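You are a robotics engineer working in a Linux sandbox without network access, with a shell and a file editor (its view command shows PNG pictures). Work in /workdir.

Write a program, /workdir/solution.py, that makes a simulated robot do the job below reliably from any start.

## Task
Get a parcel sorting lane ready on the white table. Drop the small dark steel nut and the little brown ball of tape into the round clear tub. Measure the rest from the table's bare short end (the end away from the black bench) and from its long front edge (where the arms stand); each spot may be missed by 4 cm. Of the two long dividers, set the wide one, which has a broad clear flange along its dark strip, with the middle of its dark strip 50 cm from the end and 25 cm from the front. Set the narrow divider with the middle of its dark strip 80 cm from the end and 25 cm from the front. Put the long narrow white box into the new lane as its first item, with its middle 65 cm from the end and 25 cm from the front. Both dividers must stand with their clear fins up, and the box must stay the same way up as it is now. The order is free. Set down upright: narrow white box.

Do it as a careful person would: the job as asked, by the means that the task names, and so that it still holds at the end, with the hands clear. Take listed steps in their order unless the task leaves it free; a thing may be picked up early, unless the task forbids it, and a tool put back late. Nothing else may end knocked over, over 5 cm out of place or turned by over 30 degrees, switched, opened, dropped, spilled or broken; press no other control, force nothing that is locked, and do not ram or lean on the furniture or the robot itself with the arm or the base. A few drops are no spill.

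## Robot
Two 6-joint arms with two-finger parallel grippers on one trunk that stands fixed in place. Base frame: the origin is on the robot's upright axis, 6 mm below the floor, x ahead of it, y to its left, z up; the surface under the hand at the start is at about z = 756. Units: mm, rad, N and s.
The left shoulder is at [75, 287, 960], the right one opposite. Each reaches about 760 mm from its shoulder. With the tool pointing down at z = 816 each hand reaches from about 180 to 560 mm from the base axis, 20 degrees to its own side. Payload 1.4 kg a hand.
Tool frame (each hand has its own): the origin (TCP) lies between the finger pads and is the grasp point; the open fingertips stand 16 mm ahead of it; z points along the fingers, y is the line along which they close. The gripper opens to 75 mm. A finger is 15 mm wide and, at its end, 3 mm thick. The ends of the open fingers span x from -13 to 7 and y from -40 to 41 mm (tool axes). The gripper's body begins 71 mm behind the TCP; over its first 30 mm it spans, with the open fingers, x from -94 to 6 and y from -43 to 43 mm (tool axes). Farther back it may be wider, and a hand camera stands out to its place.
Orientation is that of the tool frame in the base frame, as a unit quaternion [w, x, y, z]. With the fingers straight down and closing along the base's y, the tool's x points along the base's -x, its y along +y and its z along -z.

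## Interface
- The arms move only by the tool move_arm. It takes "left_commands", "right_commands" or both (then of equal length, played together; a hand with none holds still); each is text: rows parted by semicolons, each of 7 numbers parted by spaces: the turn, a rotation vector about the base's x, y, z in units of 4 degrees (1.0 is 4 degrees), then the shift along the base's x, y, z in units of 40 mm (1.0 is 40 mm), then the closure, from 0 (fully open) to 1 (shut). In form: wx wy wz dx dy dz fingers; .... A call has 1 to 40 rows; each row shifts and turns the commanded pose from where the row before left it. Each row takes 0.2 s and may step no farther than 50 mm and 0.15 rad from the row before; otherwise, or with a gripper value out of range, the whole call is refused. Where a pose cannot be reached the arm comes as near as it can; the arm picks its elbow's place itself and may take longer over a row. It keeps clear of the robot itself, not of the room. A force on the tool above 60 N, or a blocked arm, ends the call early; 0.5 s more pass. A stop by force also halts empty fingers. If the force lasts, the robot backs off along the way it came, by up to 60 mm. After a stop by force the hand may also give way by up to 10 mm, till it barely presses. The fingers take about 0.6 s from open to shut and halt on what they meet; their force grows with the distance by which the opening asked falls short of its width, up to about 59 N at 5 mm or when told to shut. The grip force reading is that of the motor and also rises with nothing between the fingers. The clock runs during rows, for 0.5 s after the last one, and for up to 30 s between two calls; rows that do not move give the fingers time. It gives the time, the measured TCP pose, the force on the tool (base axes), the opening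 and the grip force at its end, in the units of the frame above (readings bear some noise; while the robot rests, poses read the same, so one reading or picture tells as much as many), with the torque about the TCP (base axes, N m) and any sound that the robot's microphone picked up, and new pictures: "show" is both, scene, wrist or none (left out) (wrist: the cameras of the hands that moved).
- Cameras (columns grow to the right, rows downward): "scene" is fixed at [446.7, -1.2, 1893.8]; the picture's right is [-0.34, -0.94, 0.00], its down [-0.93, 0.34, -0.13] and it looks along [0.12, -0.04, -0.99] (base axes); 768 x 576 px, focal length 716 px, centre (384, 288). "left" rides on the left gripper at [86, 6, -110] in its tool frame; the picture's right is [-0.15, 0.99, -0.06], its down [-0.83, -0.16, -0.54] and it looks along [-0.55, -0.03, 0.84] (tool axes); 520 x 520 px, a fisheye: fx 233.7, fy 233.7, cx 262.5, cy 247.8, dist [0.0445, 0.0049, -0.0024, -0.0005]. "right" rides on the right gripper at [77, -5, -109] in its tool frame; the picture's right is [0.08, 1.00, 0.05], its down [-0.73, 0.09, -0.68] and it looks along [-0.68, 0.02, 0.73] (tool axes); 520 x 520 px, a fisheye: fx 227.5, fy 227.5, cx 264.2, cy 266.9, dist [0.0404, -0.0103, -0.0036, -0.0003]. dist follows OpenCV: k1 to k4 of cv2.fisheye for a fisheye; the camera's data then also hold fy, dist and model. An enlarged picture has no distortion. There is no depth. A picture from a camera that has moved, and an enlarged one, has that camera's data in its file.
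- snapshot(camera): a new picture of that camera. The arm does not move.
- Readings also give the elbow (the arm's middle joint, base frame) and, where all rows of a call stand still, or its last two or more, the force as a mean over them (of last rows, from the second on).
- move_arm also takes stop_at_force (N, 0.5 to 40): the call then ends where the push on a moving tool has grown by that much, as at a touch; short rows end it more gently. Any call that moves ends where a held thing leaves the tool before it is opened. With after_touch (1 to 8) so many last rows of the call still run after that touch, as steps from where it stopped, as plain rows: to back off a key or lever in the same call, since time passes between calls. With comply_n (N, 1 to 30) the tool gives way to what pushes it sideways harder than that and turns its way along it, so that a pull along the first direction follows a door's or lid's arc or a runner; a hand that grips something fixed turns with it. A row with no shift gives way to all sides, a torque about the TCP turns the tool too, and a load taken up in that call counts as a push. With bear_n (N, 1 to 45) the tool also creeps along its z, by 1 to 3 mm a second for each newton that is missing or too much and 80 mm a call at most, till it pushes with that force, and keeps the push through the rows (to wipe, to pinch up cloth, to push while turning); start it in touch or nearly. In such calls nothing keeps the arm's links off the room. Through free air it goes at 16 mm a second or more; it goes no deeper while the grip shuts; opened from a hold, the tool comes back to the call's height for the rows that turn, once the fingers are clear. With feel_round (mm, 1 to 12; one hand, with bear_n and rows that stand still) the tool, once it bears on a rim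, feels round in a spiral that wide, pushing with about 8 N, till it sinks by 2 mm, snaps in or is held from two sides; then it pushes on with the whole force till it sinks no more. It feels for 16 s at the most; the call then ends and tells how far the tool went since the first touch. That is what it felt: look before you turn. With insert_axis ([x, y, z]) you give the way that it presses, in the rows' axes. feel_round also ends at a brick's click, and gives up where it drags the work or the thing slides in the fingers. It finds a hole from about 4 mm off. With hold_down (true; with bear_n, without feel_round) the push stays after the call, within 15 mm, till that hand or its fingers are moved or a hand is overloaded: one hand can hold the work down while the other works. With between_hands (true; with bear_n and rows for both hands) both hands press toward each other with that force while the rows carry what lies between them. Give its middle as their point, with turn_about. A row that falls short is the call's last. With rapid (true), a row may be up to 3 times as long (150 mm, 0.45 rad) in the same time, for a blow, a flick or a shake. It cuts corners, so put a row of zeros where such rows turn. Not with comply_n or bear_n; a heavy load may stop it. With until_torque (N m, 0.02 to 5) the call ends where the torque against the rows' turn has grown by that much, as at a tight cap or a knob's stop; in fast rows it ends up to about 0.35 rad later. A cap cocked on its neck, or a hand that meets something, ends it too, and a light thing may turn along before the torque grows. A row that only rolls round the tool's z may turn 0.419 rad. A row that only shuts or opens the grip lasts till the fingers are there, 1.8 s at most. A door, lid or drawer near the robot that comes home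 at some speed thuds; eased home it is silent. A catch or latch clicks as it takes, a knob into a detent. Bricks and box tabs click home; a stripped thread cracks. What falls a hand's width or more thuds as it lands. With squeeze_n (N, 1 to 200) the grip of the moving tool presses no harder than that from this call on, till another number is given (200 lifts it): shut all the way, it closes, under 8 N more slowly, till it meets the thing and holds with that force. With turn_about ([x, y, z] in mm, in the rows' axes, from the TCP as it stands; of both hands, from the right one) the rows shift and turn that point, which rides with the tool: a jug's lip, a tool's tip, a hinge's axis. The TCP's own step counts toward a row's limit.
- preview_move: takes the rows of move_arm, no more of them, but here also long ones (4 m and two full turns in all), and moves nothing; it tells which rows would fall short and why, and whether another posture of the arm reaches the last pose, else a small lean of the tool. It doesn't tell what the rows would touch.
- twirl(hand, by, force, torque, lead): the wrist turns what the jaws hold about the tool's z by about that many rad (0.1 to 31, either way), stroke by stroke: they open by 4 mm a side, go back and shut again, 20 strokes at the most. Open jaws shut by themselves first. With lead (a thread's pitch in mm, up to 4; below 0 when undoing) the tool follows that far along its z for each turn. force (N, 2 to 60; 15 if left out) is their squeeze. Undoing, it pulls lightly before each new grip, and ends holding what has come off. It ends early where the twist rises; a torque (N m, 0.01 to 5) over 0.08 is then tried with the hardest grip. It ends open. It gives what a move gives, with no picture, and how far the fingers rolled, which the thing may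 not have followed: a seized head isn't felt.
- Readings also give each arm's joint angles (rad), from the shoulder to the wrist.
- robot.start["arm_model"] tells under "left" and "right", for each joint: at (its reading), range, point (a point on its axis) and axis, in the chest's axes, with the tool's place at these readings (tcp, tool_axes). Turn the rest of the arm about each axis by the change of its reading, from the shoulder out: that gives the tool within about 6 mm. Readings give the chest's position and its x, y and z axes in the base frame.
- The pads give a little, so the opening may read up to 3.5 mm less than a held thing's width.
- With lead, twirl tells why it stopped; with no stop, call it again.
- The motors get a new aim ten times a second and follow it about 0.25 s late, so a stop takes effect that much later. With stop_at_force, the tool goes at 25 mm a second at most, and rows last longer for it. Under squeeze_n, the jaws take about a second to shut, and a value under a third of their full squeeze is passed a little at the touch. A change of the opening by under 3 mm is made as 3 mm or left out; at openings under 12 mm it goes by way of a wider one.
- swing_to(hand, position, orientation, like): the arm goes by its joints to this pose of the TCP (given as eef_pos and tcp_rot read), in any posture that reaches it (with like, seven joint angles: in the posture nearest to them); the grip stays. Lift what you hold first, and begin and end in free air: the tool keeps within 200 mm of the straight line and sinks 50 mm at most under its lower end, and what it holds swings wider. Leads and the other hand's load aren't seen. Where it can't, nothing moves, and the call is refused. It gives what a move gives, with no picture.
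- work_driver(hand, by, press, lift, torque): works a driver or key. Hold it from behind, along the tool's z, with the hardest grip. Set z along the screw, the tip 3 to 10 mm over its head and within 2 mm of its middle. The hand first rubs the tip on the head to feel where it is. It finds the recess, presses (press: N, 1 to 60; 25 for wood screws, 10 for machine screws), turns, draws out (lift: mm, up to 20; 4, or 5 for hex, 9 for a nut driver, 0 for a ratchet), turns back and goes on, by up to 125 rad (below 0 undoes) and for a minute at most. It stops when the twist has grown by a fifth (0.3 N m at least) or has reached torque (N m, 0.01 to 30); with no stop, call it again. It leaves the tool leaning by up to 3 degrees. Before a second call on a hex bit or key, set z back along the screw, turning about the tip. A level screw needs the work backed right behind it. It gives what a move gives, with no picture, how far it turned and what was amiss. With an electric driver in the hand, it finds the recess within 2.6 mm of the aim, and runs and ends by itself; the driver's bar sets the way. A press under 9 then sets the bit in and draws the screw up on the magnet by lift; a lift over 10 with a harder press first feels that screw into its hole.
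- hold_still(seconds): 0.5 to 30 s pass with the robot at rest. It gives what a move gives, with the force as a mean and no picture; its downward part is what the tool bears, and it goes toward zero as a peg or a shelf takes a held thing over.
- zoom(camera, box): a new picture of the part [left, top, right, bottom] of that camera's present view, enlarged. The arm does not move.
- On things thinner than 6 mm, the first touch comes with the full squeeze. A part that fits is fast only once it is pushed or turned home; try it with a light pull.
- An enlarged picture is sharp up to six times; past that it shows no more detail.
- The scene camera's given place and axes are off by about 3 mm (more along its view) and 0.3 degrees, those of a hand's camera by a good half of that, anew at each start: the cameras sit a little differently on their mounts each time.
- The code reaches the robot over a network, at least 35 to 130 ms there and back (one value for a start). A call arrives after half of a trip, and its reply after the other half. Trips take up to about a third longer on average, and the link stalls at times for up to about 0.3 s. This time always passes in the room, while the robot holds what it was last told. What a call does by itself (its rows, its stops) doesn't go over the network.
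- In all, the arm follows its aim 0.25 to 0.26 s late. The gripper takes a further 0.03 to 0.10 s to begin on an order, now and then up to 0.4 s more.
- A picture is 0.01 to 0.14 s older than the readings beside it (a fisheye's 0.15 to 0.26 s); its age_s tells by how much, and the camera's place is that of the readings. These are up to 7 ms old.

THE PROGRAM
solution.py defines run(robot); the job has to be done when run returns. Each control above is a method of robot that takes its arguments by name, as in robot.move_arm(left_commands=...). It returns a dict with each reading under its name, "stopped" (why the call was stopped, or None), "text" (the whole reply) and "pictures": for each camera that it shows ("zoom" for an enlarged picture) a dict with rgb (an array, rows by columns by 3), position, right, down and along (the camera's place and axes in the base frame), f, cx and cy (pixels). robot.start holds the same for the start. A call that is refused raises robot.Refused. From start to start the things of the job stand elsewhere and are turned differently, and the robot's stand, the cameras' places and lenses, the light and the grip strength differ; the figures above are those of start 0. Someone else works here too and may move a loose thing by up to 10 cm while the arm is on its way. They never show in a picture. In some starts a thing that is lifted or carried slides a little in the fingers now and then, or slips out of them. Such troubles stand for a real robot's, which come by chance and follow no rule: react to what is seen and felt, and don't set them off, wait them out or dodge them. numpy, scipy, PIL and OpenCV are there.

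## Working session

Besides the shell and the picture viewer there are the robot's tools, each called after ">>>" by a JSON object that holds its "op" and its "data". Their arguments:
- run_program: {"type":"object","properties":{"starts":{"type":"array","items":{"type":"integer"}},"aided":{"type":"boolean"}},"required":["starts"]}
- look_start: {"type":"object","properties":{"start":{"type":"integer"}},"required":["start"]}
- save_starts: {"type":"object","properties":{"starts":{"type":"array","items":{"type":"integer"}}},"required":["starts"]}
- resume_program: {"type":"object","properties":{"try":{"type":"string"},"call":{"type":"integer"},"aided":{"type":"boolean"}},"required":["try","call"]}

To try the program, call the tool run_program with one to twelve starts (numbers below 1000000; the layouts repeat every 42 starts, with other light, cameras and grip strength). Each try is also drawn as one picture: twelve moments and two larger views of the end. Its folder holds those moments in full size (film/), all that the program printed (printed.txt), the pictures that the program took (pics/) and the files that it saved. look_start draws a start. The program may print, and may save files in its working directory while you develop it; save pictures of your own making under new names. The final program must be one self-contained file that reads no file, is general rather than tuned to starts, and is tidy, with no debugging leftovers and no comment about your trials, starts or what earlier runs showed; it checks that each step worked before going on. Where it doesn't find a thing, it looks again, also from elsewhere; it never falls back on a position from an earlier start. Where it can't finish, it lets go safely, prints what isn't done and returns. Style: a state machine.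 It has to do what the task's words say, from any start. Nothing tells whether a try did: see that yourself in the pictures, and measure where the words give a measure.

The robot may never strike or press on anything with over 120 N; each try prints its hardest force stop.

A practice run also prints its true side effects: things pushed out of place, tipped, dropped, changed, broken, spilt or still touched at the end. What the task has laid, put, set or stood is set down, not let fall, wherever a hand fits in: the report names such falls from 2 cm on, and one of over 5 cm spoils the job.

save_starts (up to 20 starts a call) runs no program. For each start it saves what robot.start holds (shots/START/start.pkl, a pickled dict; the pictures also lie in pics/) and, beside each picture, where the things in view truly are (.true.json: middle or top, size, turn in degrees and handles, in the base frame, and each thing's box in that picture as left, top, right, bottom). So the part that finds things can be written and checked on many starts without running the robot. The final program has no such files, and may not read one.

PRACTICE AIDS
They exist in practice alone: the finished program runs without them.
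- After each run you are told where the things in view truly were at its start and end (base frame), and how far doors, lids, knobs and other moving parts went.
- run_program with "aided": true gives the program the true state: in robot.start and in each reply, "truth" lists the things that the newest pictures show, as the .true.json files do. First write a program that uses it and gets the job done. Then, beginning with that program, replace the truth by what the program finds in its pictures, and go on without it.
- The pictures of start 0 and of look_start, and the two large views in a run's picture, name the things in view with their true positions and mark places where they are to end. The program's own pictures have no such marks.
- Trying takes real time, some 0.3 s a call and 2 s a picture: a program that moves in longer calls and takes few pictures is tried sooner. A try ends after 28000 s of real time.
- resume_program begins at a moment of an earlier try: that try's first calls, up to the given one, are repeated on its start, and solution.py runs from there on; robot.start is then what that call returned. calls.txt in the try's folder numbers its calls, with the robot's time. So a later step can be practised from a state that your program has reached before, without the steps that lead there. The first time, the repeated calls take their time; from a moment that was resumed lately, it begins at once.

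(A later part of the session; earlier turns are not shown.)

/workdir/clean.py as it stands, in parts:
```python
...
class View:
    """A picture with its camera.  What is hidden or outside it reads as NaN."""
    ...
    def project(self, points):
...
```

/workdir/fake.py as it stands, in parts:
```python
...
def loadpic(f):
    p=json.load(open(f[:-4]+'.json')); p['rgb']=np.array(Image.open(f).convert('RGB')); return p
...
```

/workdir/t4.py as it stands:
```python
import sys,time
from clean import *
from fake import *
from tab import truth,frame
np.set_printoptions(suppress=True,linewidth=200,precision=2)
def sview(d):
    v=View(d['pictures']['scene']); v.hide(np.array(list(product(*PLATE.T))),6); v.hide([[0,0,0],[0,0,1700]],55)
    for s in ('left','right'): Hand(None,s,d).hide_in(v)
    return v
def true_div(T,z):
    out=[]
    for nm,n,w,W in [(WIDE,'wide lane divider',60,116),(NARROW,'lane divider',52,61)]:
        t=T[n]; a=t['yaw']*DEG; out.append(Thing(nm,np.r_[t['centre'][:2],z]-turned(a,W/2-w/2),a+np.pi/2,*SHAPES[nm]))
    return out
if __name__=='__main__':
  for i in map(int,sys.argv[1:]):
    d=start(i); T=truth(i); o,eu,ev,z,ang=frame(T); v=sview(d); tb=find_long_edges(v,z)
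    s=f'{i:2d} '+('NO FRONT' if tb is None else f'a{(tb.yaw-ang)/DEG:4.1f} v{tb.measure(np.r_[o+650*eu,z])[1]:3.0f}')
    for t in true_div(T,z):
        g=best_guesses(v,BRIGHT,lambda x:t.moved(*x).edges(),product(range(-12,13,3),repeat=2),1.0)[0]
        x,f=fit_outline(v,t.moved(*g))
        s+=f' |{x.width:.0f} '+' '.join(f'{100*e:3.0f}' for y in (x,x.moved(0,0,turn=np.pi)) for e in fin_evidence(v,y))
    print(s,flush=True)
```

```bash
cd /workdir && sed -n 1460,1811p solution.py; cat score.py
```

```text
        camera = np.array(self.robot.start["pictures"]["scene"]["position"])
        part = np.mean(errors, axis=0)[5] / (self.level - camera[2])
        self.table.corner += part * (camera - self.table.corner)
        for thing in self.things.values():
            thing.centre += part * (camera - thing.centre)
        for hand, values in zip(self.hands, errors):
            hand.wrist_errors = values[:3]
            hand.usual_shift = values[3:] + part * (camera - self.table.middle())
        self.restart = State.SURVEY
        return State.SURVEY

    def survey(self):
        """With both arms aside, see where everything is now."""
        for hand in self.hands:
            hand.shift = hand.usual_shift.copy()
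        self.park(*self.hands)
        view = self.overview()
        self.things = {name: found for name, thing in self.things.items()
                       if (found := find_again(view, thing))}
        if TUB not in self.things:
            self.in_tub.clear()
        self.find_missing(view)
        self.out_of_sight = set(self.missing())
        return State.SEARCH if self.missing() and self.searches < MOST_SEARCHES else State.CHOOSE

    def search(self):
        """Look for what is missing with the hands' cameras, from several places."""
        print("Looking for the", " and the ".join(self.missing()))
        for view in self.views_from_elsewhere():
            self.find_missing(view)
            if not self.missing():
                self.park(*self.hands)
                return State.CHOOSE
        self.searches += 1
        return State.SURVEY

    def expect_unmoved(self):
        if self.tries[self.name] > MOST_TRIES - 3:     # by now, go by the hand's camera alone
            return
        view = self.overview()
        for name in self.things.keys() - self.out_of_sight:
            thing = self.things[name]
            found = find_again(view, thing)
            leeway = [35 if name in FLANGE else 18, 15, 15]     # the arm may hide a divider's end
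            if found is None or norm(thing.local(found.centre) / leeway) > 1:
                raise Setback(f"the {name} is not where it was")

    # ---- deciding

    def miss(self, thing):
        return norm(self.table.measure(thing.centre) - SPOTS[thing.name])

    def is_done(self, name, allowed=None):
        if name not in SPOTS:
            return name in self.in_tub
        if name not in self.things or not self.table.end_found:
            return False
        thing = self.things[name]
        allowed = allowed or max(GOOD_MISS, self.planned_miss.get(name, 0) + 6)
        return self.miss(thing) < allowed and abs(wrap(thing.yaw - self.table.yaw, np.pi)) < 8 * DEG

    def choose(self):
        """Pick the first thing that is not done and can be worked on."""
        if self.setbacks >= MOST_SETBACKS:
            return State.FINISH
        for name, tries in self.tries.items():
            if self.is_done(name) or name not in self.things or tries >= MOST_TRIES:
                continue
            if name not in SPOTS and TUB in self.things:
                self.tries[name] += 1
                self.name = name
                self.hand = min(self.hands, key=lambda hand: self.pinch_pose(hand)[0]
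                                + self.drop_pose(hand)[0])
                return State.PINCH
            if name in SPOTS and self.table.end_found and (plan := self.plan_for(name)):
                self.tries[name] += 1
                end = plan.places[-1]
                self.name, self.hand, self.plan = end.name, plan.grasp.hand, plan
                self.planned_miss[end.name] = self.miss(end) if self.miss(end) < PLAY + 1 else 0
                return State.GRASP
        return State.FINISH

    def pinch_pose(self, hand):
        return best_reach(hand, [self.things[self.name].point(up=4)], OPENINGS[self.name],
                          self.others(self.name) + [plate_obstacle(self.table)],
                          self.tried[self.name])

    def drop_pose(self, hand):
        """As low in the tub as the hand fits; over its near side, if the arm gets no farther."""
        tub = self.things[TUB]
        heights = np.arange(28, 101, 8.0)
        nearer = np.interp(heights, [tub.height, heights[-1]], [0, 0.28 * tub.width])
        points = tub.centre + turned(hand.azimuth(tub.centre), -nearer, 0, heights)
        wall = replace(tub, height=tub.height + 6, hollow=True)     # the arm may hang lower
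        obstacles = [wall if thing is tub else thing for thing in self.others(self.name)]
        return best_reach(hand, points, SHAPES[self.name][1] + 12,
                          obstacles + [plate_obstacle(self.table)])

    def route(self, thing, others, spot, lift, choosy=True):
        goals = goals_for(self.table, thing, others, spot, PLAY)
        if choosy:
            goals = [goal for goal in goals if goal[0] < min(cost for cost, _ in goals) + 700]
        if not goals:
            return None
        planner = Planner(self.table, self.hands, thing, others, lift, self.tried[thing.name])
        return planner.plan(goals)

    def plan_for(self, name):
        """The next carry toward a thing's spot: low if it can be, after making way if need be."""
        thing, others = self.things[name], self.others(name)
        return (self.route(thing, others, SPOTS[name], LOW_LIFT) or self.make_way(thing)
                or self.route(thing, others, SPOTS[name], HIGH_LIFT)
                or self.route(thing, others, SPOTS[name], LOW_LIFT, choosy=False))

    def make_way(self, thing):
        """A carry of the narrow divider that lets the box pass its end."""
        if thing.name != BOX or NARROW not in self.things or self.tries[BOX] > MOST_TRIES / 2:
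            return None
        rest = [other for other in self.others(BOX) if other.name != NARROW]
        for spot in PARKING:
            plan = self.route(self.things[NARROW], self.others(NARROW), spot, LOW_LIFT)
            if plan and self.route(thing, rest + plan.places[-1:], SPOTS[BOX], LOW_LIFT):
                return plan
        return None

    # ---- taking hold and letting go

    def approach(self, position, frame):
        """Come over a pose, see that nothing has been moved meanwhile, and go down to it."""
        print(f"Taking the {self.name} with the {self.hand.side} hand.")
        self.tried[self.name].append(frame)
        self.hand.asked_opening = OPENINGS[self.name]
        self.hand.travel(position, frame, self.level + TRAVEL_HEIGHT)
        self.expect_unmoved()
        self.hand.settle(position, frame, tries=2)

    def take_hold(self):
        hand = self.hand
        hand.set_fingers(0, SQUEEZES[self.name])
        for _ in range(2):
            if hand.opening > HELD_WIDTHS[self.name][1]:    # the fingertips may drag
                hand.nudge(3 * UP)
                hand.set_fingers(0, SQUEEZES[self.name])
        if self.name == NARROW and hand.opening < HELD_WIDTHS[NARROW][0]:
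            self.things[NARROW].yaw += np.pi    # its clear fin must be on the strip's other side
        self.expect_held()
        self.tried[self.name].clear()
        self.hold = hand.position, hand.frame

    def is_held(self):
        least, most = HELD_WIDTHS[self.name]
        return least < self.hand.opening < most

    def expect_held(self):
        if not self.is_held():
            raise Setback(f"the fingers, {self.hand.opening} mm apart, do not hold the {self.name}")

    def let_go(self):
        hand = self.hand
        hand.unload()
        hand.set_fingers(OPENINGS[self.name], SQUEEZES[self.name])
        self.hold = None
        start = hand.position, hand.frame
        for rise in (HOVER / 2, HOVER + 15):
            hand.follow([drawn_back(*start, rise)], 12)

    # ---- the nut and the ball of tape

    def sight(self, reach):
        """Set the arm's readings right by where its camera sees the small thing."""
        thing = self.things[self.name]
        seen = find_spot(self.hand.look(), thing, reach)
        if seen is None:
            del self.things[self.name]
            raise Setback(f"the hand's camera does not see the {self.name}")
        self.hand.shift += thing.centre - seen.centre

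    def pinch(self):
        """Set the open fingertips on the table to both sides of the thing, and shut them."""
        hand = self.hand
        _, position, frame = self.pinch_pose(hand)
        position -= AIMS[len(self.tried[self.name]) % len(AIMS)] * frame[:, 0]
        self.approach(*drawn_back(position, frame))
        self.sight(35)
        for _ in range(4):
            hand.settle(position + 30 * UP, frame, tries=3)
            hand.follow([(position + 8 * UP, frame)], 10)
            hand.follow([(position, frame)], 5)
            hand.touch_down(position[2])
            error = self.level - hand.lowest_tip()
            if abs(error) > 18:
                raise Setback("the fingers came down on something")
            hand.shift[2] += error
            self.sight(30)
            if norm((hand.position - position)[:2] @ frame[:2, :2] / [4, 8]) < 1:
                break
        self.take_hold()
        del self.things[self.name]
        hand.follow([drawn_back(*self.hold)], 15)
        return State.DROP

    def come_over_tub(self):
        """Bring the hand over the tub, set right by its own camera if that finds the rim."""
        hand = self.hand
        for looks_left in (2, 1, 0):
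            tub = self.things[TUB]
            hand.travel(*self.drop_pose(hand)[1:], self.level + tub.height + 65)
            self.expect_held()
            if seen := find_close(hand.look(), tub):
                hand.shift[:2] += (tub.centre - seen.centre)[:2]
                return
            if looks_left:
                self.park(hand)
                self.things[TUB] = find_tub(self.overview(), self.table, self.others(TUB)) or tub
                if self.things[TUB] is tub:
                    raise Setback("the tub is not to be seen")
                if norm(self.things[TUB].centre - tub.centre) > 12:
                    self.in_tub.clear()

    def drop(self):
        hand = self.hand
        hand.shift[:2] = hand.usual_shift[:2]
        self.come_over_tub()
        _, position, frame = self.drop_pose(hand)
        rise = self.level + self.things[TUB].height + 45 - position[2]
        above = hand.eased(*drawn_back(position, frame, rise))
        hand.follow([above], 15)
        hand.settle(position, frame, across=6, within=8, tries=2, pace=12)
        self.dropped.add(self.name)
        self.expect_held()
        hand.set_fingers(hand.opening + 16)
        self.hold = None
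        hand.follow([above], 15)
        return State.SURVEY

    # ---- the dividers and the box

    def line_up(self, thing):
        """Bring the open fingers right over their place; the thing as the hand's camera sees it."""
        hand = self.hand
        across = np.clip((FULL_OPENING - thing.width) / 2 - 5, 1, 2.5) if thing.name == BOX else 2.5
        for look in range(4):
            view = hand.look()
            guesses = (replace(thing, centre=thing.point(ahead)) for ahead in (0, 22, -22))
            seen = next(filter(None, (find_close(view, guess) for guess in guesses)), None)
            if seen is None:
                raise Setback(f"the hand's camera does not see the {thing.name}")
            error = thing.centre - seen.centre
            thing = replace(thing, yaw=seen.yaw)
            if thing.name == BOX:
                thing.height, error[2] = thing.height - error[2], 0
            hand.shift += error
            position, frame = drawn_back(*self.plan.grasp.pose(thing), 42)
            if look and abs((position - hand.position) @ frame[:, 1]) < across + 1.5:
                break
            hand.settle(position, frame, across, within=7, tries=5, pace=12)
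            if abs((position - hand.position) @ frame[:, 1]) > 9:
                raise Setback(f"the {hand.side} hand does not get over the {thing.name}")
        return thing

    def grasp(self):
        hand, thing = self.hand, self.things[self.name]
        self.approach(*drawn_back(*self.plan.grasp.pose(thing)))
        thing = self.line_up(thing)
        position, frame = self.plan.grasp.pose(thing)
        hand.reach_in(position, frame, across=1.5 if thing.name == BOX else 6)
        hand.settle(position, frame, across=2, within=5, tries=2, pace=8)
        self.expect_unmoved()
        self.take_hold()
        self.plan.places[0] = thing
        return State.CARRY

    def held_pose(self, place, lift):
        """The tool's pose that has the held thing at a place, so far over the table."""
        start, (position, frame) = self.plan.places[0], self.hold
        turn = rotation((place.yaw - start.yaw) * UP)
        return place.centre + turn @ (position - start.centre) + lift * UP, turn @ frame

    def keeping_hold(self, move, *poses, **options):
        """Make a move.  A box that swings into line with slanted fingers reads as a slip."""
        try:
            move(*poses, **options)
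        except Slip:
            self.hand.set_fingers(0, SQUEEZES[self.name])
            if self.plan.grasp.is_firm() or not self.is_held():
                raise
            move(*poses, **options)
        self.expect_held()

    def carry(self):
        hand, places, lifts = self.hand, self.plan.places, self.plan.lifts
        poses = [self.held_pose(place, lift) for place, lift in zip(places, lifts)]
        if hand.slack(*poses[0]) < 12:
            poses[0] = drawn_back(*self.hold, lifts[0])
        pace = 15 if self.name == BOX else 24
        self.keeping_hold(hand.settle, *poses[0], across=5, within=7, pace=10)
        for first in range(2, len(poses), 5):
            self.things[self.name] = places[first]
            self.keeping_hold(hand.follow, poses[first:first + 5], pace=pace)
        self.things[self.name] = places[-1]
        self.keeping_hold(hand.settle, *poses[-1], tries=3, pace=10)
        return State.SET_DOWN

    def come_upright(self):
        """Roll the fingers back by small steps, so that the held thing stays close to the table."""
        grasp, places = self.plan.grasp, self.plan.places
        roll = grasp.at_release().roll - grasp.roll
        count = round(abs(roll) / (3.5 * DEG))
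        for _ in range(count):
            turn = rotation(turned(places[0].yaw + grasp.turn, roll / count))
            self.hold = self.hold[0], turn @ self.hold[1]
            self.keeping_hold(self.hand.follow, [self.held_pose(places[-1], LOW_LIFT / 2)], pace=10)

    def set_down(self):
        self.come_upright()
        position, frame = self.held_pose(self.plan.places[-1], 0)
        for lift in (self.plan.lifts[-1] / 2 - 2, -4):
            if self.hand.push < LIGHT_PUSH:     # a thing that has slid in the fingers lands early
                self.hand.follow([(position + lift * UP, frame)], 6)
        self.hand.touch_down(position[2])
        self.let_go()
        return State.SURVEY

    # ---- when something has gone wrong, and at the end

    def recover(self):
        """Set down what is still held, free the fingers, and look at everything again."""
        hand, hold, self.hold = self.hand, self.hold, None
        if hold:
            hand.set_fingers(0, SQUEEZES[self.name])
        if hold and self.is_held():
            if self.name not in SPOTS:      # back to where it lay
                hand.travel(*hold, self.level + TRAVEL_HEIGHT)
                hand.settle(*drawn_back(*hold, 20), tries=2)
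            hand.touch_down(hold[0][2])
        if hand and hand.position[2] < self.level + TRAVEL_HEIGHT - 40:
            self.let_go()
        return self.restart

    def finish(self):
        for name in self.tries:
            report = "done" if self.is_done(name, ALLOWED_MISS) else "NOT DONE"
            if name in self.missing():
                report += ", not found"
            elif name in SPOTS and self.table.end_found:
                report += f", {self.miss(self.things[name]):.0f} mm from its spot"
            print(f"{name}: {report}")
        return State.END


def run(robot):
    Job(robot).run()
"""usage: score.py 'start wx wy wyaw bx by nx ny nyaw' ...  (true end places as the run reports them)"""
import sys
from t4 import *
for a in sys.argv[1:]:
    i,wx,wy,wa,bx,by,nx,ny,na,*lane=map(float,a.split())
    T={'third lane':{'top':[*lane[:2],0]},'second lane':{'top':[*lane[2:],0]}} if lane else truth(int(i))
    o,eu,ev,z,ang=frame(T); tb=Table(np.r_[o,0],ang)
    P=[np.r_[wx,wy,0]-turned(wa*DEG,28),np.r_[bx,by,0],np.r_[nx,ny,0]-turned(na*DEG,4.5)]
    E=[tb.measure(p)-SPOTS[n] for p,n in zip(P,(WIDE,BOX,NARROW))]
    print(int(i),*[e.round() for e in E],'max',round(max(map(norm,E))))
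```

>>> {"op": "run_program", "data": {"starts": [6013,6025,6034,6037,6038,6046,16001,26002,36003,46004,56005,66006]}}

```text
start 6013: the program ran to its end; ended at 455 s after 277 calls; force stops 0; side effects: none; picture: runs/031_start6013/film.png
truly, at the start (base frame, mm): steel nut middle [656.0, -136.0, 746.0], turned -28.0 degrees; clear tub middle [691.0, -356.0, 783.0], turned 171.0 degrees; tape wad middle [516.0, -139.0, 754.0], turned 147.0 degrees; wide lane divider middle [543.0, 66.0, 767.0], turned -71.0 degrees; third lane top [561.0, -167.0, 743.0], turned -86.0 degrees; narrow white box middle [662.0, 392.0, 786.0], turned 16.0 degrees; second lane edge top [481.0, -32.0, 743.0], turned -86.0 degrees; lane divider middle [587.0, 234.0, 767.0], turned -86.0 degrees; second lane top [580.0, 115.0, 743.0], turned -86.0 degrees
truly, at the end (base frame, mm): steel nut middle [643.0, -364.0, 754.0], turned -90.0 degrees; clear tub middle [691.0, -356.0, 783.0], turned 171.0 degrees; tape wad middle [705.0, -322.0, 758.0], turned 11.0 degrees; wide lane divider middle [509.0, -192.0, 767.0], turned -86.0 degrees; third lane top [561.0, -167.0, 743.0], turned -86.0 degrees; narrow white box middle [498.0, -19.0, 786.0], turned 94.0 degrees; second lane edge top [481.0, -32.0, 743.0], turned -86.0 degrees; lane divider middle [485.0, 134.0, 767.0], turned -86.0 degrees; second lane top [580.0, 115.0, 743.0], turned -86.0 degrees
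Looking for the table's bare end
Taking the steel nut with the right hand.
PINCH: the hand's camera does not see the steel nut
Taking the steel nut with the right hand.
Taking the ball of tape with the right hand.
Taking the wide divider with the right hand.
Taking the wide divider with the right hand.
Taking the white box with the left hand.
SET_DOWN: the left arm was stopped in row 4 (left hand): the held thing left the tool; the commanded pose is now the measured one
Taking the white box with the left hand.
Taking the narrow divider with the left hand.
steel nut: done
ball of tape: done
wide divider: done, 2 mm from its spot
white box: done, 5 mm from its spot
narrow divider: done, 1 mm from its spot

start 6025: the program ran to its end; ended at 420 s after 285 calls; force stops 0; side effects: none; picture: runs/031_start6025/film.png
truly, at the start (base frame, mm): steel nut middle [593.0, -262.0, 756.0], turned -75.0 degrees; clear tub middle [712.0, -288.0, 787.0], turned -84.0 degrees; tape wad middle [532.0, -156.0, 762.0], turned -158.0 degrees; wide lane divider middle [582.0, 167.0, 776.0], turned -83.0 degrees; third lane top [522.0, -148.0, 752.0], turned -84.0 degrees; narrow white box middle [578.0, 428.0, 792.0], turned 5.0 degrees; second lane edge top [437.0, -16.0, 752.0], turned -84.0 degrees; lane divider middle [572.0, 258.0, 776.0], turned -84.0 degrees; second lane top [531.0, 135.0, 752.0], turned -84.0 degrees
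truly, at the end (base frame, mm): steel nut middle [716.0, -310.0, 762.0], turned -119.0 degrees; clear tub middle [712.0, -288.0, 787.0], turned -84.0 degrees; tape wad middle [677.0, -292.0, 766.0], turned 20.0 degrees; wide lane divider middle [476.0, -152.0, 776.0], turned -83.0 degrees; third lane top [522.0, -148.0, 752.0], turned -84.0 degrees; narrow white box middle [456.0, 25.0, 792.0], turned 96.0 degrees; second lane edge top [437.0, -16.0, 752.0], turned -84.0 degrees; lane divider middle [431.0, 169.0, 776.0], turned -84.0 degrees; second lane top [531.0, 135.0, 752.0], turned -84.0 degrees
Taking the steel nut with the right hand.
Taking the ball of tape with the right hand.
Taking the wide divider with the right hand.
GRASP: the fingers do not get down far enough
Taking the wide divider with the right hand.
Taking the white box with the left hand.
CARRY: the left arm was stopped in row 6 (left hand): the held thing left the tool; the commanded pose is now the measured one
Taking the white box with the left hand.
Taking the narrow divider with the left hand.
steel nut: done
ball of tape: done
wide divider: done, 8 mm from its spot
white box: done, 8 mm from its spot
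narrow divider: done, 8 mm from its spot

start 6034: the program ran to its end; ended at 360 s after 221 calls; force stops 0; side effects: none; picture: runs/031_start6034/film.png
truly, at the start (base frame, mm): steel nut middle [468.0, -181.0, 747.0], turned 150.0 degrees; clear tub middle [492.0, -422.0, 781.0], turned 61.0 degrees; tape wad middle [510.0, -175.0, 754.0], turned -169.0 degrees; wide lane divider middle [509.0, 32.0, 767.0], turned -104.0 degrees; third lane top [480.0, -237.0, 744.0], turned -96.0 degrees; narrow white box middle [662.0, 293.0, 784.0], turned 164.0 degrees; second lane edge top [425.0, -90.0, 744.0], turned -96.0 degrees; lane divider middle [586.0, 152.0, 767.0], turned -96.0 degrees; second lane top [549.0, 37.0, 744.0], turned -96.0 degrees
truly, at the end (base frame, mm): steel nut middle [489.0, -426.0, 751.0], turned 85.0 degrees; clear tub middle [492.0, -422.0, 781.0], turned 61.0 degrees; tape wad middle [482.0, -406.0, 758.0], turned 138.0 degrees; wide lane divider middle [427.0, -235.0, 767.0], turned -96.0 degrees; third lane top [480.0, -237.0, 744.0], turned -96.0 degrees; narrow white box middle [447.0, -49.0, 784.0], turned 85.0 degrees; second lane edge top [425.0, -90.0, 744.0], turned -96.0 degrees; lane divider middle [464.0, 91.0, 767.0], turned -96.0 degrees; second lane top [549.0, 37.0, 744.0], turned -96.0 degrees
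Taking the steel nut with the right hand.
Taking the ball of tape with the right hand.
Taking the wide divider with the right hand.
Taking the white box with the left hand.
Taking the white box with the left hand.
Taking the narrow divider with the left hand.
steel nut: done
ball of tape: done
wide divider: done, 2 mm from its spot
white box: done, 12 mm from its spot
narrow divider: done, 6 mm from its spot

start 6037: the program ran to its end; ended at 546 s after 327 calls; force stops 0; side effects: none; picture: runs/031_start6037/film.png
truly, at the start (base frame, mm): steel nut middle [561.0, -308.0, 743.0], turned 130.0 degrees; clear tub middle [579.0, -421.0, 778.0], turned -7.0 degrees; tape wad middle [453.0, -259.0, 750.0], turned 50.0 degrees; wide lane divider middle [545.0, -85.0, 764.0], turned -85.0 degrees; third lane top [514.0, -295.0, 740.0], turned -95.0 degrees; narrow white box middle [605.0, 262.0, 780.0], turned -170.0 degrees; second lane edge top [458.0, -149.0, 740.0], turned -95.0 degrees; lane divider middle [602.0, 96.0, 764.0], turned -96.0 degrees; second lane top [581.0, -20.0, 740.0], turned -95.0 degrees
truly, at the end (base frame, mm): steel nut middle [612.0, -385.0, 747.0], turned 86.0 degrees; clear tub middle [579.0, -421.0, 778.0], turned -7.0 degrees; tape wad middle [578.0, -412.0, 754.0], turned 35.0 degrees; wide lane divider middle [464.0, -249.0, 764.0], turned 85.0 degrees; third lane top [514.0, -295.0, 740.0], turned -95.0 degrees; narrow white box middle [486.0, -122.0, 780.0], turned -95.0 degrees; second lane edge top [458.0, -149.0, 740.0], turned -95.0 degrees; lane divider middle [485.0, 16.0, 764.0], turned -95.0 degrees; second lane top [581.0, -20.0, 740.0], turned -95.0 degrees
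Looking for the table's bare end
Taking the steel nut with the right hand.
DROP: the right arm was stopped in row 5 (right hand): the held thing left the tool; the commanded pose is now the measured one
Taking the steel nut with the right hand.
Taking the ball of tape with the right hand.
Taking the wide divider with the right hand.
GRASP: the white box is not where it was
Taking the wide divider with the right hand.
GRASP: the white box is not where it was
Taking the wide divider with the right hand.
GRASP: the white box is not where it was
Taking the wide divider with the right hand.
GRASP: the white box is not where it was
Taking the wide divider with the right hand.
GRASP: the white box is not where it was
Taking the wide divider with the right hand.
GRASP: the white box is not where it was
Taking the wide divider with the right hand.
GRASP: the white box is not where it was
Taking the wide divider with the right hand.
Taking the wide divider with the right hand.
Taking the white box with the left hand.
Taking the white box with the right hand.
Taking the white box with the right hand.
Taking the narrow divider with the left hand.
steel nut: done
ball of tape: done
wide divider: done, 3 mm from its spot
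white box: done, 2 mm from its spot
narrow divider: done, 10 mm from its spot

start 6038: the program ran to its end; ended at 429 s after 260 calls; force stops 0; side effects: none; picture: runs/031_start6038/film.png
truly, at the start (base frame, mm): steel nut middle [534.0, -140.0, 744.0], turned -151.0 degrees; clear tub middle [474.0, -266.0, 777.0], turned -89.0 degrees; tape wad middle [300.0, -219.0, 751.0], turned 25.0 degrees; wide lane divider middle [373.0, 84.0, 765.0], turned -84.0 degrees; third lane top [545.0, -208.0, 741.0], turned -85.0 degrees; narrow white box middle [546.0, 291.0, 785.0], turned 84.0 degrees; second lane edge top [462.0, -75.0, 741.0], turned -85.0 degrees; lane divider middle [364.0, 175.0, 765.0], turned -85.0 degrees; second lane top [559.0, 75.0, 741.0], turned -85.0 degrees
truly, at the end (base frame, mm): steel nut middle [473.0, -277.0, 748.0], turned 135.0 degrees; clear tub middle [474.0, -276.0, 777.0], turned -89.0 degrees; tape wad middle [495.0, -245.0, 751.0], turned -116.0 degrees; wide lane divider middle [487.0, -146.0, 765.0], turned 95.0 degrees; third lane top [545.0, -208.0, 741.0], turned -85.0 degrees; narrow white box middle [486.0, -45.0, 785.0], turned 95.0 degrees; lane divider middle [464.0, 111.0, 765.0], turned -85.0 degrees; second lane top [559.0, 75.0, 741.0], turned -85.0 degrees
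Taking the steel nut with the right hand.
Taking the ball of tape with the right hand.
Taking the wide divider with the left hand.
CARRY: the left arm was stopped in row 8 (left hand): the held thing left the tool; the commanded pose is now the measured one
Taking the wide divider with the left hand.
Taking the wide divider with the right hand.
Taking the narrow divider with the left hand.
Taking the white box with the left hand.
Taking the narrow divider with the left hand.
steel nut: done
ball of tape: done
wide divider: done, 17 mm from its spot
white box: done, 11 mm from its spot
narrow divider: done, 3 mm from its spot

start 6046: the program ran to its end; ended at 437 s after 259 calls; force stops 0; side effects: none; picture: runs/031_start6046/film.png
truly, at the start (base frame, mm): steel nut middle [352.0, -211.0, 757.0], turned -5.0 degrees; clear tub middle [598.0, -275.0, 790.0], turned 158.0 degrees; tape wad middle [393.0, -15.0, 763.0], turned -32.0 degrees; wide lane divider middle [441.0, 106.0, 777.0], turned -97.0 degrees; third lane top [505.0, -203.0, 754.0], turned -93.0 degrees; narrow white box middle [566.0, 383.0, 795.0], turned -85.0 degrees; second lane edge top [443.0, -59.0, 754.0], turned -93.0 degrees; lane divider middle [451.0, 244.0, 777.0], turned -93.0 degrees; second lane top [561.0, 75.0, 754.0], turned -93.0 degrees
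truly, at the end (base frame, mm): clear tub middle [598.0, -275.0, 790.0], turned 158.0 degrees; tape wad middle [574.0, -273.0, 768.0], turned -86.0 degrees; wide lane divider middle [459.0, -128.0, 777.0], turned 87.0 degrees; third lane top [505.0, -203.0, 754.0], turned -93.0 degrees; narrow white box middle [469.0, -23.0, 795.0], turned -94.0 degrees; second lane edge top [443.0, -59.0, 754.0], turned -93.0 degrees; lane divider middle [473.0, 124.0, 777.0], turned -93.0 degrees; second lane top [561.0, 75.0, 754.0], turned -93.0 degrees
Taking the steel nut with the right hand.
Taking the ball of tape with the right hand.
Taking the wide divider with the left hand.
Taking the wide divider with the right hand.
Taking the wide divider with the right hand.
Taking the narrow divider with the left hand.
Taking the white box with the left hand.
Taking the narrow divider with the left hand.
steel nut: done
ball of tape: done
wide divider: done, 21 mm from its spot
white box: done, 6 mm from its spot
narrow divider: done, 5 mm from its spot

start 16001: the program ran to its end; ended at 356 s after 226 calls; force stops 0; side effects: none; picture: runs/031_start16001/film.png
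truly, at the start (base frame, mm): steel nut middle [531.0, -168.0, 758.0], turned -126.0 degrees; clear tub middle [532.0, -450.0, 790.0], turned -46.0 degrees; tape wad middle [404.0, -104.0, 764.0], turned 166.0 degrees; wide lane divider middle [384.0, 70.0, 778.0], turned -88.0 degrees; third lane top [537.0, -232.0, 755.0], turned -89.0 degrees; narrow white box middle [480.0, 320.0, 794.0], turned 19.0 degrees; second lane edge top [464.0, -94.0, 755.0], turned -89.0 degrees; lane divider middle [381.0, 162.0, 778.0], turned -89.0 degrees; second lane top [570.0, 49.0, 755.0], turned -89.0 degrees
truly, at the end (base frame, mm): steel nut middle [519.0, -443.0, 764.0], turned -114.0 degrees; clear tub middle [532.0, -450.0, 790.0], turned -46.0 degrees; tape wad middle [581.0, -458.0, 769.0], turned -140.0 degrees; wide lane divider middle [484.0, -244.0, 778.0], turned -89.0 degrees; third lane top [537.0, -232.0, 755.0], turned -89.0 degrees; narrow white box middle [479.0, -74.0, 794.0], turned 91.0 degrees; lane divider middle [463.0, 82.0, 778.0], turned -88.0 degrees; second lane top [570.0, 49.0, 755.0], turned -89.0 degrees
Taking the steel nut with the right hand.
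Taking the ball of tape with the right hand.
Taking the wide divider with the right hand.
Taking the narrow divider with the left hand.
Taking the white box with the left hand.
Taking the narrow divider with the left hand.
steel nut: done
ball of tape: done
wide divider: done, 4 mm from its spot
white box: done, 9 mm from its spot
narrow divider: done, 12 mm from its spot

start 26002: the program ran to its end; ended at 350 s after 210 calls; force stops 0; side effects: none; picture: runs/031_start26002/film.png
truly, at the start (base frame, mm): steel nut middle [555.0, -358.0, 760.0], turned 15.0 degrees; clear tub middle [567.0, -561.0, 794.0], turned 47.0 degrees; tape wad middle [507.0, -310.0, 766.0], turned -37.0 degrees; wide lane divider middle [589.0, 9.0, 780.0], turned -95.0 degrees; third lane top [491.0, -289.0, 757.0], turned -96.0 degrees; narrow white box middle [544.0, 264.0, 796.0], turned -167.0 degrees; second lane edge top [435.0, -143.0, 757.0], turned -96.0 degrees; lane divider middle [598.0, 100.0, 780.0], turned -96.0 degrees; second lane top [558.0, -14.0, 757.0], turned -96.0 degrees
truly, at the end (base frame, mm): steel nut middle [554.0, -580.0, 764.0], turned 164.0 degrees; clear tub middle [567.0, -561.0, 794.0], turned 47.0 degrees; tape wad middle [582.0, -588.0, 769.0], turned -46.0 degrees; wide lane divider middle [447.0, -298.0, 780.0], turned -96.0 degrees; third lane top [491.0, -289.0, 757.0], turned -96.0 degrees; narrow white box middle [458.0, -115.0, 796.0], turned -96.0 degrees; lane divider middle [473.0, 38.0, 780.0], turned -96.0 degrees; second lane top [558.0, -14.0, 757.0], turned -96.0 degrees
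Taking the steel nut with the right hand.
Taking the ball of tape with the right hand.
Taking the wide divider with the right hand.
Taking the white box with the left hand.
Taking the white box with the right hand.
Taking the narrow divider with the left hand.
steel nut: done
ball of tape: done
wide divider: done, 14 mm from its spot
white box: done, 1 mm from its spot
narrow divider: done, 5 mm from its spot

start 36003: the program ran to its end; ended at 297 s after 182 calls; force stops 0; side effects: none; picture: runs/031_start36003/film.png
truly, at the start (base frame, mm): steel nut middle [468.0, 211.0, 747.0], turned -139.0 degrees; clear tub middle [528.0, 3.0, 784.0], turned 105.0 degrees; tape wad middle [375.0, 205.0, 754.0], turned -95.0 degrees; wide lane divider middle [253.0, 373.0, 767.0], turned -50.0 degrees; third lane top [538.0, 211.0, 744.0], turned -51.0 degrees; narrow white box middle [51.0, 575.0, 787.0], turned 143.0 degrees; second lane edge top [395.0, 274.0, 744.0], turned -51.0 degrees; lane divider middle [195.0, 444.0, 767.0], turned -51.0 degrees; second lane top [392.0, 452.0, 744.0], turned -51.0 degrees
truly, at the end (base frame, mm): steel nut middle [513.0, 5.0, 752.0], turned -42.0 degrees; clear tub middle [528.0, 3.0, 784.0], turned 105.0 degrees; tape wad middle [543.0, -4.0, 758.0], turned -113.0 degrees; wide lane divider middle [493.0, 175.0, 767.0], turned -50.0 degrees; third lane top [538.0, 211.0, 744.0], turned -51.0 degrees; narrow white box middle [380.0, 324.0, 787.0], turned 129.0 degrees; second lane edge top [395.0, 274.0, 744.0], turned -51.0 degrees; lane divider middle [292.0, 427.0, 767.0], turned -51.0 degrees; second lane top [392.0, 452.0, 744.0], turned -51.0 degrees
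Taking the steel nut with the left hand.
Taking the ball of tape with the left hand.
Taking the wide divider with the left hand.
Taking the white box with the left hand.
Taking the narrow divider with the left hand.
steel nut: done
ball of tape: done
wide divider: done, 7 mm from its spot
white box: done, 15 mm from its spot
narrow divider: done, 4 mm from its spot

start 46004: the program ran to its end; ended at 345 s after 208 calls; force stops 0; side effects: none; picture: runs/031_start46004/film.png
truly, at the start (base frame, mm): steel nut middle [530.0, -250.0, 760.0], turned -76.0 degrees; clear tub middle [517.0, -391.0, 797.0], turned -142.0 degrees; tape wad middle [385.0, -92.0, 767.0], turned -124.0 degrees; wide lane divider middle [575.0, 54.0, 780.0], turned -90.0 degrees; third lane top [486.0, -209.0, 757.0], turned -92.0 degrees; narrow white box middle [552.0, 343.0, 797.0], turned -25.0 degrees; second lane edge top [421.0, -66.0, 757.0], turned -92.0 degrees; lane divider middle [538.0, 188.0, 780.0], turned -92.0 degrees; second lane top [536.0, 70.0, 757.0], turned -92.0 degrees
truly, at the end (base frame, mm): steel nut middle [536.0, -403.0, 768.0], turned -92.0 degrees; clear tub middle [517.0, -391.0, 797.0], turned -142.0 degrees; tape wad middle [480.0, -387.0, 771.0], turned 77.0 degrees; wide lane divider middle [430.0, -206.0, 780.0], turned -92.0 degrees; third lane top [486.0, -209.0, 757.0], turned -92.0 degrees; narrow white box middle [443.0, -37.0, 797.0], turned -92.0 degrees; second lane edge top [421.0, -66.0, 757.0], turned -92.0 degrees; lane divider middle [439.0, 106.0, 780.0], turned -92.0 degrees; second lane top [536.0, 70.0, 757.0], turned -92.0 degrees
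Looking for the white box
Taking the steel nut with the right hand.
Taking the ball of tape with the right hand.
Taking the wide divider with the right hand.
Taking the white box with the left hand.
Taking the white box with the right hand.
Taking the narrow divider with the left hand.
steel nut: done
ball of tape: done
wide divider: done, 8 mm from its spot
white box: done, 0 mm from its spot
narrow divider: done, 5 mm from its spot

start 56005: the program ran to its end; ended at 374 s after 250 calls; force stops 0; side effects: none; picture: runs/031_start56005/film.png
truly, at the start (base frame, mm): clear tub middle [712.0, -288.0, 787.0], turned -84.0 degrees; tape wad middle [532.0, -156.0, 762.0], turned -158.0 degrees; wide lane divider middle [582.0, 167.0, 776.0], turned -83.0 degrees; third lane top [522.0, -148.0, 752.0], turned -84.0 degrees; narrow white box middle [578.0, 428.0, 792.0], turned 5.0 degrees; second lane edge top [437.0, -16.0, 752.0], turned -84.0 degrees; lane divider middle [572.0, 258.0, 776.0], turned -84.0 degrees; second lane top [531.0, 135.0, 752.0], turned -84.0 degrees
truly, at the end (base frame, mm): steel nut middle [667.0, -286.0, 759.0], turned -66.0 degrees; clear tub middle [712.0, -288.0, 787.0], turned -84.0 degrees; tape wad middle [717.0, -285.0, 766.0], turned 133.0 degrees; wide lane divider middle [467.0, -157.0, 776.0], turned -84.0 degrees; third lane top [522.0, -148.0, 752.0], turned -84.0 degrees; narrow white box middle [453.0, 21.0, 792.0], turned 96.0 degrees; lane divider middle [438.0, 169.0, 776.0], turned -84.0 degrees; second lane top [531.0, 135.0, 752.0], turned -84.0 degrees
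Taking the steel nut with the right hand.
Taking the ball of tape with the right hand.
Taking the wide divider with the right hand.
GRASP: the fingers do not get down far enough
Taking the wide divider with the right hand.
Taking the wide divider with the right hand.
Taking the white box with the left hand.
Taking the narrow divider with the left hand.
steel nut: done
ball of tape: done
wide divider: done, 1 mm from its spot
white box: done, 5 mm from its spot
narrow divider: done, 9 mm from its spot

start 66006: the program ran to its end; ended at 331 s after 204 calls; force stops 0; side effects: none; picture: runs/031_start66006/film.png
truly, at the start (base frame, mm): steel nut middle [552.0, -270.0, 749.0], turned -57.0 degrees; clear tub middle [590.0, -402.0, 782.0], turned -141.0 degrees; tape wad middle [451.0, -52.0, 756.0], turned 51.0 degrees; wide lane divider middle [579.0, 124.0, 769.0], turned -90.0 degrees; third lane top [483.0, -181.0, 745.0], turned -90.0 degrees; narrow white box middle [572.0, 361.0, 788.0], turned 138.0 degrees; second lane edge top [414.0, -41.0, 745.0], turned -90.0 degrees; lane divider middle [580.0, 216.0, 769.0], turned -91.0 degrees; second lane top [525.0, 99.0, 745.0], turned -90.0 degrees
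truly, at the end (base frame, mm): steel nut middle [594.0, -407.0, 756.0], turned -65.0 degrees; clear tub middle [590.0, -402.0, 782.0], turned -141.0 degrees; tape wad middle [614.0, -380.0, 759.0], turned 62.0 degrees; wide lane divider middle [428.0, -179.0, 769.0], turned -91.0 degrees; third lane top [483.0, -181.0, 745.0], turned -90.0 degrees; narrow white box middle [432.0, -9.0, 788.0], turned 89.0 degrees; lane divider middle [430.0, 142.0, 769.0], turned -91.0 degrees; second lane top [525.0, 99.0, 745.0], turned -90.0 degrees
Taking the steel nut with the right hand.
Taking the ball of tape with the right hand.
Taking the wide divider with the left hand.
Taking the wide divider with the right hand.
Taking the white box with the left hand.
Taking the narrow divider with the left hand.
steel nut: done
ball of tape: done
wide divider: done, 4 mm from its spot
white box: done, 4 mm from its spot
narrow divider: done, 1 mm from its spot
```

```bash
cd /workdir && cp solution.py final_031.py && rm -rf src_031 && cp -r src src_031 && python score.py '6013 509 -192 -86 498 -19 485 134 -86 561 -167 580 115' '6025 476 -152 -83 456 25 431 169 -84 522 -148 531 135' '6034 427 -235 -96 447 -49 464 91 -96 480 -237 549 37' '6037 464 -249 85 486 -122 485 16 -95 514 -295 581 -20' '6038 487 -146 95 486 -45 464 111 -85 545 -208 559 75' '6046 459 -128 87 469 -23 473 124 -93 505 -203 561 75' '16001 484 -244 -89 479 -74 463 82 -88 537 -232 570 49' '26002 447 -298 -96 458 -115 473 38 -96 491 -289 558 -14' '36003 493 175 -50 380 324 292 427 -51 538 211 392 452' '46004 430 -206 -92 443 -37 439 106 -92 486 -209 536 70' '56005 467 -157 -84 453 21 438 169 -84 522 -148 531 135' '66006 428 -179 -91 432 -9 430 142 -91 483 -181 525 99'; ls runs/031_start6037/pics | head -80 | tr '\n' ' ';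 sed -n 95,150p runs/031_start6037/calls.txt | cut -c1-110; cat fake.py | head -40
```

```text
6013 [-13.  -4.] [-18.  -2.] [-10.  -3.] max 18
6025 [9. 4.] [9. 3.] [10. -6.] max 11
6034 [ 4. -3.] [14. -2.] [ 9. -0.] max 14
6037 [-7. -4.] [-1.  5.] [-9. -9.] max 13
6038 [19. -2.] [-2.  6.] [10. -1.] max 19
6046 [24. -0.] [8. 4.] [ 9. -1.] max 24
16001 [-3. -3.] [-11.  -4.] [  0. -16.] max 16
26002 [-5.  7.] [-0.  0.] [8. 0.] max 9
36003 [ 9. -8.] [18. -1.] [ 7. -3.] max 18
46004 [ 9. -6.] [0. 1.] [-2. -8.] max 11
56005 [ 5. -6.] [ 6. -0.] [9. 1.] max 9
66006 [10. -5.] [ 2. -2.] [ 7. -5.] max 11
000_left.json 000_left.png 000_right.json 000_right.png 000_scene.json 000_scene.png 001_scene.json 001_scene.png 005_scene.json 005_scene.png 008_left.json 008_left.png 010_left.json 010_left.png 013_left.json 013_left.png 017_right.json 017_right.png 019_right.json 019_right.png 022_right.json 022_right.png 024_scene.json 024_scene.png 026_right.json 026_right.png 031_scene.json 031_scene.png 033_right.json 033_right.png 043_right.json 043_right.png 054_scene.json 054_scene.png 057_scene.json 057_scene.png 059_right.json 059_right.png 069_right.json 069_right.png 076_right.json 076_right.png 086_scene.json 086_scene.png 088_scene.json 088_scene.png 091_right.json 091_right.png 101_right.json 101_right.png 110_right.json 110_right.png 116_right.json 116_right.png 125_scene.json 125_scene.png 127_scene.json 127_scene.png 129_scene.json 129_scene.png 131_scene.json 131_scene.png 133_scene.json 133_scene.png 135_scene.json 135_scene.png 137_scene.json 137_scene.png 139_scene.json 139_scene.png 141_scene.json 141_scene.png 143_scene.json 143_scene.png 145_scene.json 145_scene.png 147_scene.json 147_scene.png 149_scene.json 149_scene.png 95 168.3 s move_arm
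96 168.4 s snapshot
97 170.3 s move_arm
98 172.2 s move_arm
99 173.4 s move_arm
100 174.7 s move_arm
101 176.7 s move_arm
102 178.2 s move_arm
103 182.2 s move_arm
104 182.2 s snapshot
105 188.2 s move_arm
106 188.2 s snapshot
107 193.2 s move_arm
108 193.3 s snapshot
109 198.8 s move_arm
110 198.8 s snapshot
111 203.9 s move_arm
112 203.9 s snapshot
113 209.5 s move_arm
114 209.5 s snapshot
115 214.4 s move_arm
116 214.4 s snapshot
117 220.1 s move_arm
118 220.1 s snapshot
119 225.1 s move_arm
120 225.2 s snapshot
121 230.8 s move_arm
122 230.8 s snapshot
123 235.8 s move_arm
124 235.9 s snapshot
125 241.2 s move_arm
126 241.3 s snapshot
127 246.1 s move_arm
128 246.2 s snapshot
129 252.1 s move_arm
130 252.2 s snapshot
131 257.2 s move_arm
132 257.2 s snapshot
133 263.2 s move_arm
134 265.2 s move_arm
135 266.1 s move_arm
136 266.2 s snapshot
137 267.5 s move_arm
138 268.4 s move_arm
139 268.5 s snapshot
140 269.5 s move_arm
141 270.7 s move_arm
142 271.8 s move_arm
143 273.0 s move_arm
144 273.9 s move_arm
145 275.5 s move_arm
146 276.8 s move_arm
147 278.0 s move_arm
148 279.1 s move_arm
149 281.9 s move_arm
150 284.6 s move_arm
import pickle,json,glob,numpy as np
from PIL import Image
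def loadpic(f):
    p=json.load(open(f[:-4]+'.json')); p['rgb']=np.array(Image.open(f).convert('RGB')); return p
class Fake:
    class Refused(Exception): pass
    def __init__(s,start): s.start=start; s.pics=dict(start['pictures'])
    def snapshot(s,camera): return {'pictures':s.pics}
def start(i): return pickle.load(open(f'shots/{i}/start.pkl','rb'))
def shade(v):
    im=(np.exp(v.log)-8).clip(0,255); im[v.hidden>0]=im[v.hidden>0]*[1,1,1]+[50,0,0]; return im.clip(0,255).astype(np.uint8)
```

```bash
cd /workdir && cat > /tmp/a.py <<'E'
from clean import *
from fake import loadpic
from PIL import Image
import glob
d='runs/031_start6037/pics/'
a=[Image.open(d+f'{k}_scene.png').convert('RGB') for k in (125,127)]
f=sorted(glob.glob('runs/031_start6046/pics/*_scene.png'))[-1]
p=loadpic(f); u,v=View(p).project(np.array([598,-275,775.]))
c=Image.fromarray(p['rgb']).crop((int(u-70),int(v-70),int(u+70),int(v+70))).resize((576,576),Image.LANCZOS)
im=Image.new('RGB',(768*2,576)); im.paste(a[0],(0,0)); im.paste(a[1],(768,0)); im.save('/tmp/pair.png'); c.save('/tmp/tub.png')
E
PYTHONPATH=. python /tmp/a.py
```

```text
Traceback (most recent call last):
  File "/tmp/a.py", line 1, in <module>
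    from clean import *
  File "/workdir/clean.py", line 11, in <module>
    import cv2
ModuleNotFoundError: No module named 'cv2'
```

View /tmp/pair.png

```text
The path /tmp/pair.png does not exist. Please provide a valid path.
```

View /tmp/tub.png

```text
The path /tmp/tub.png does not exist. Please provide a valid path.
```

```bash
cd /workdir && cp /tmp/a.py chk_a.py && python chk_a.py
```

```text
(no output)
```

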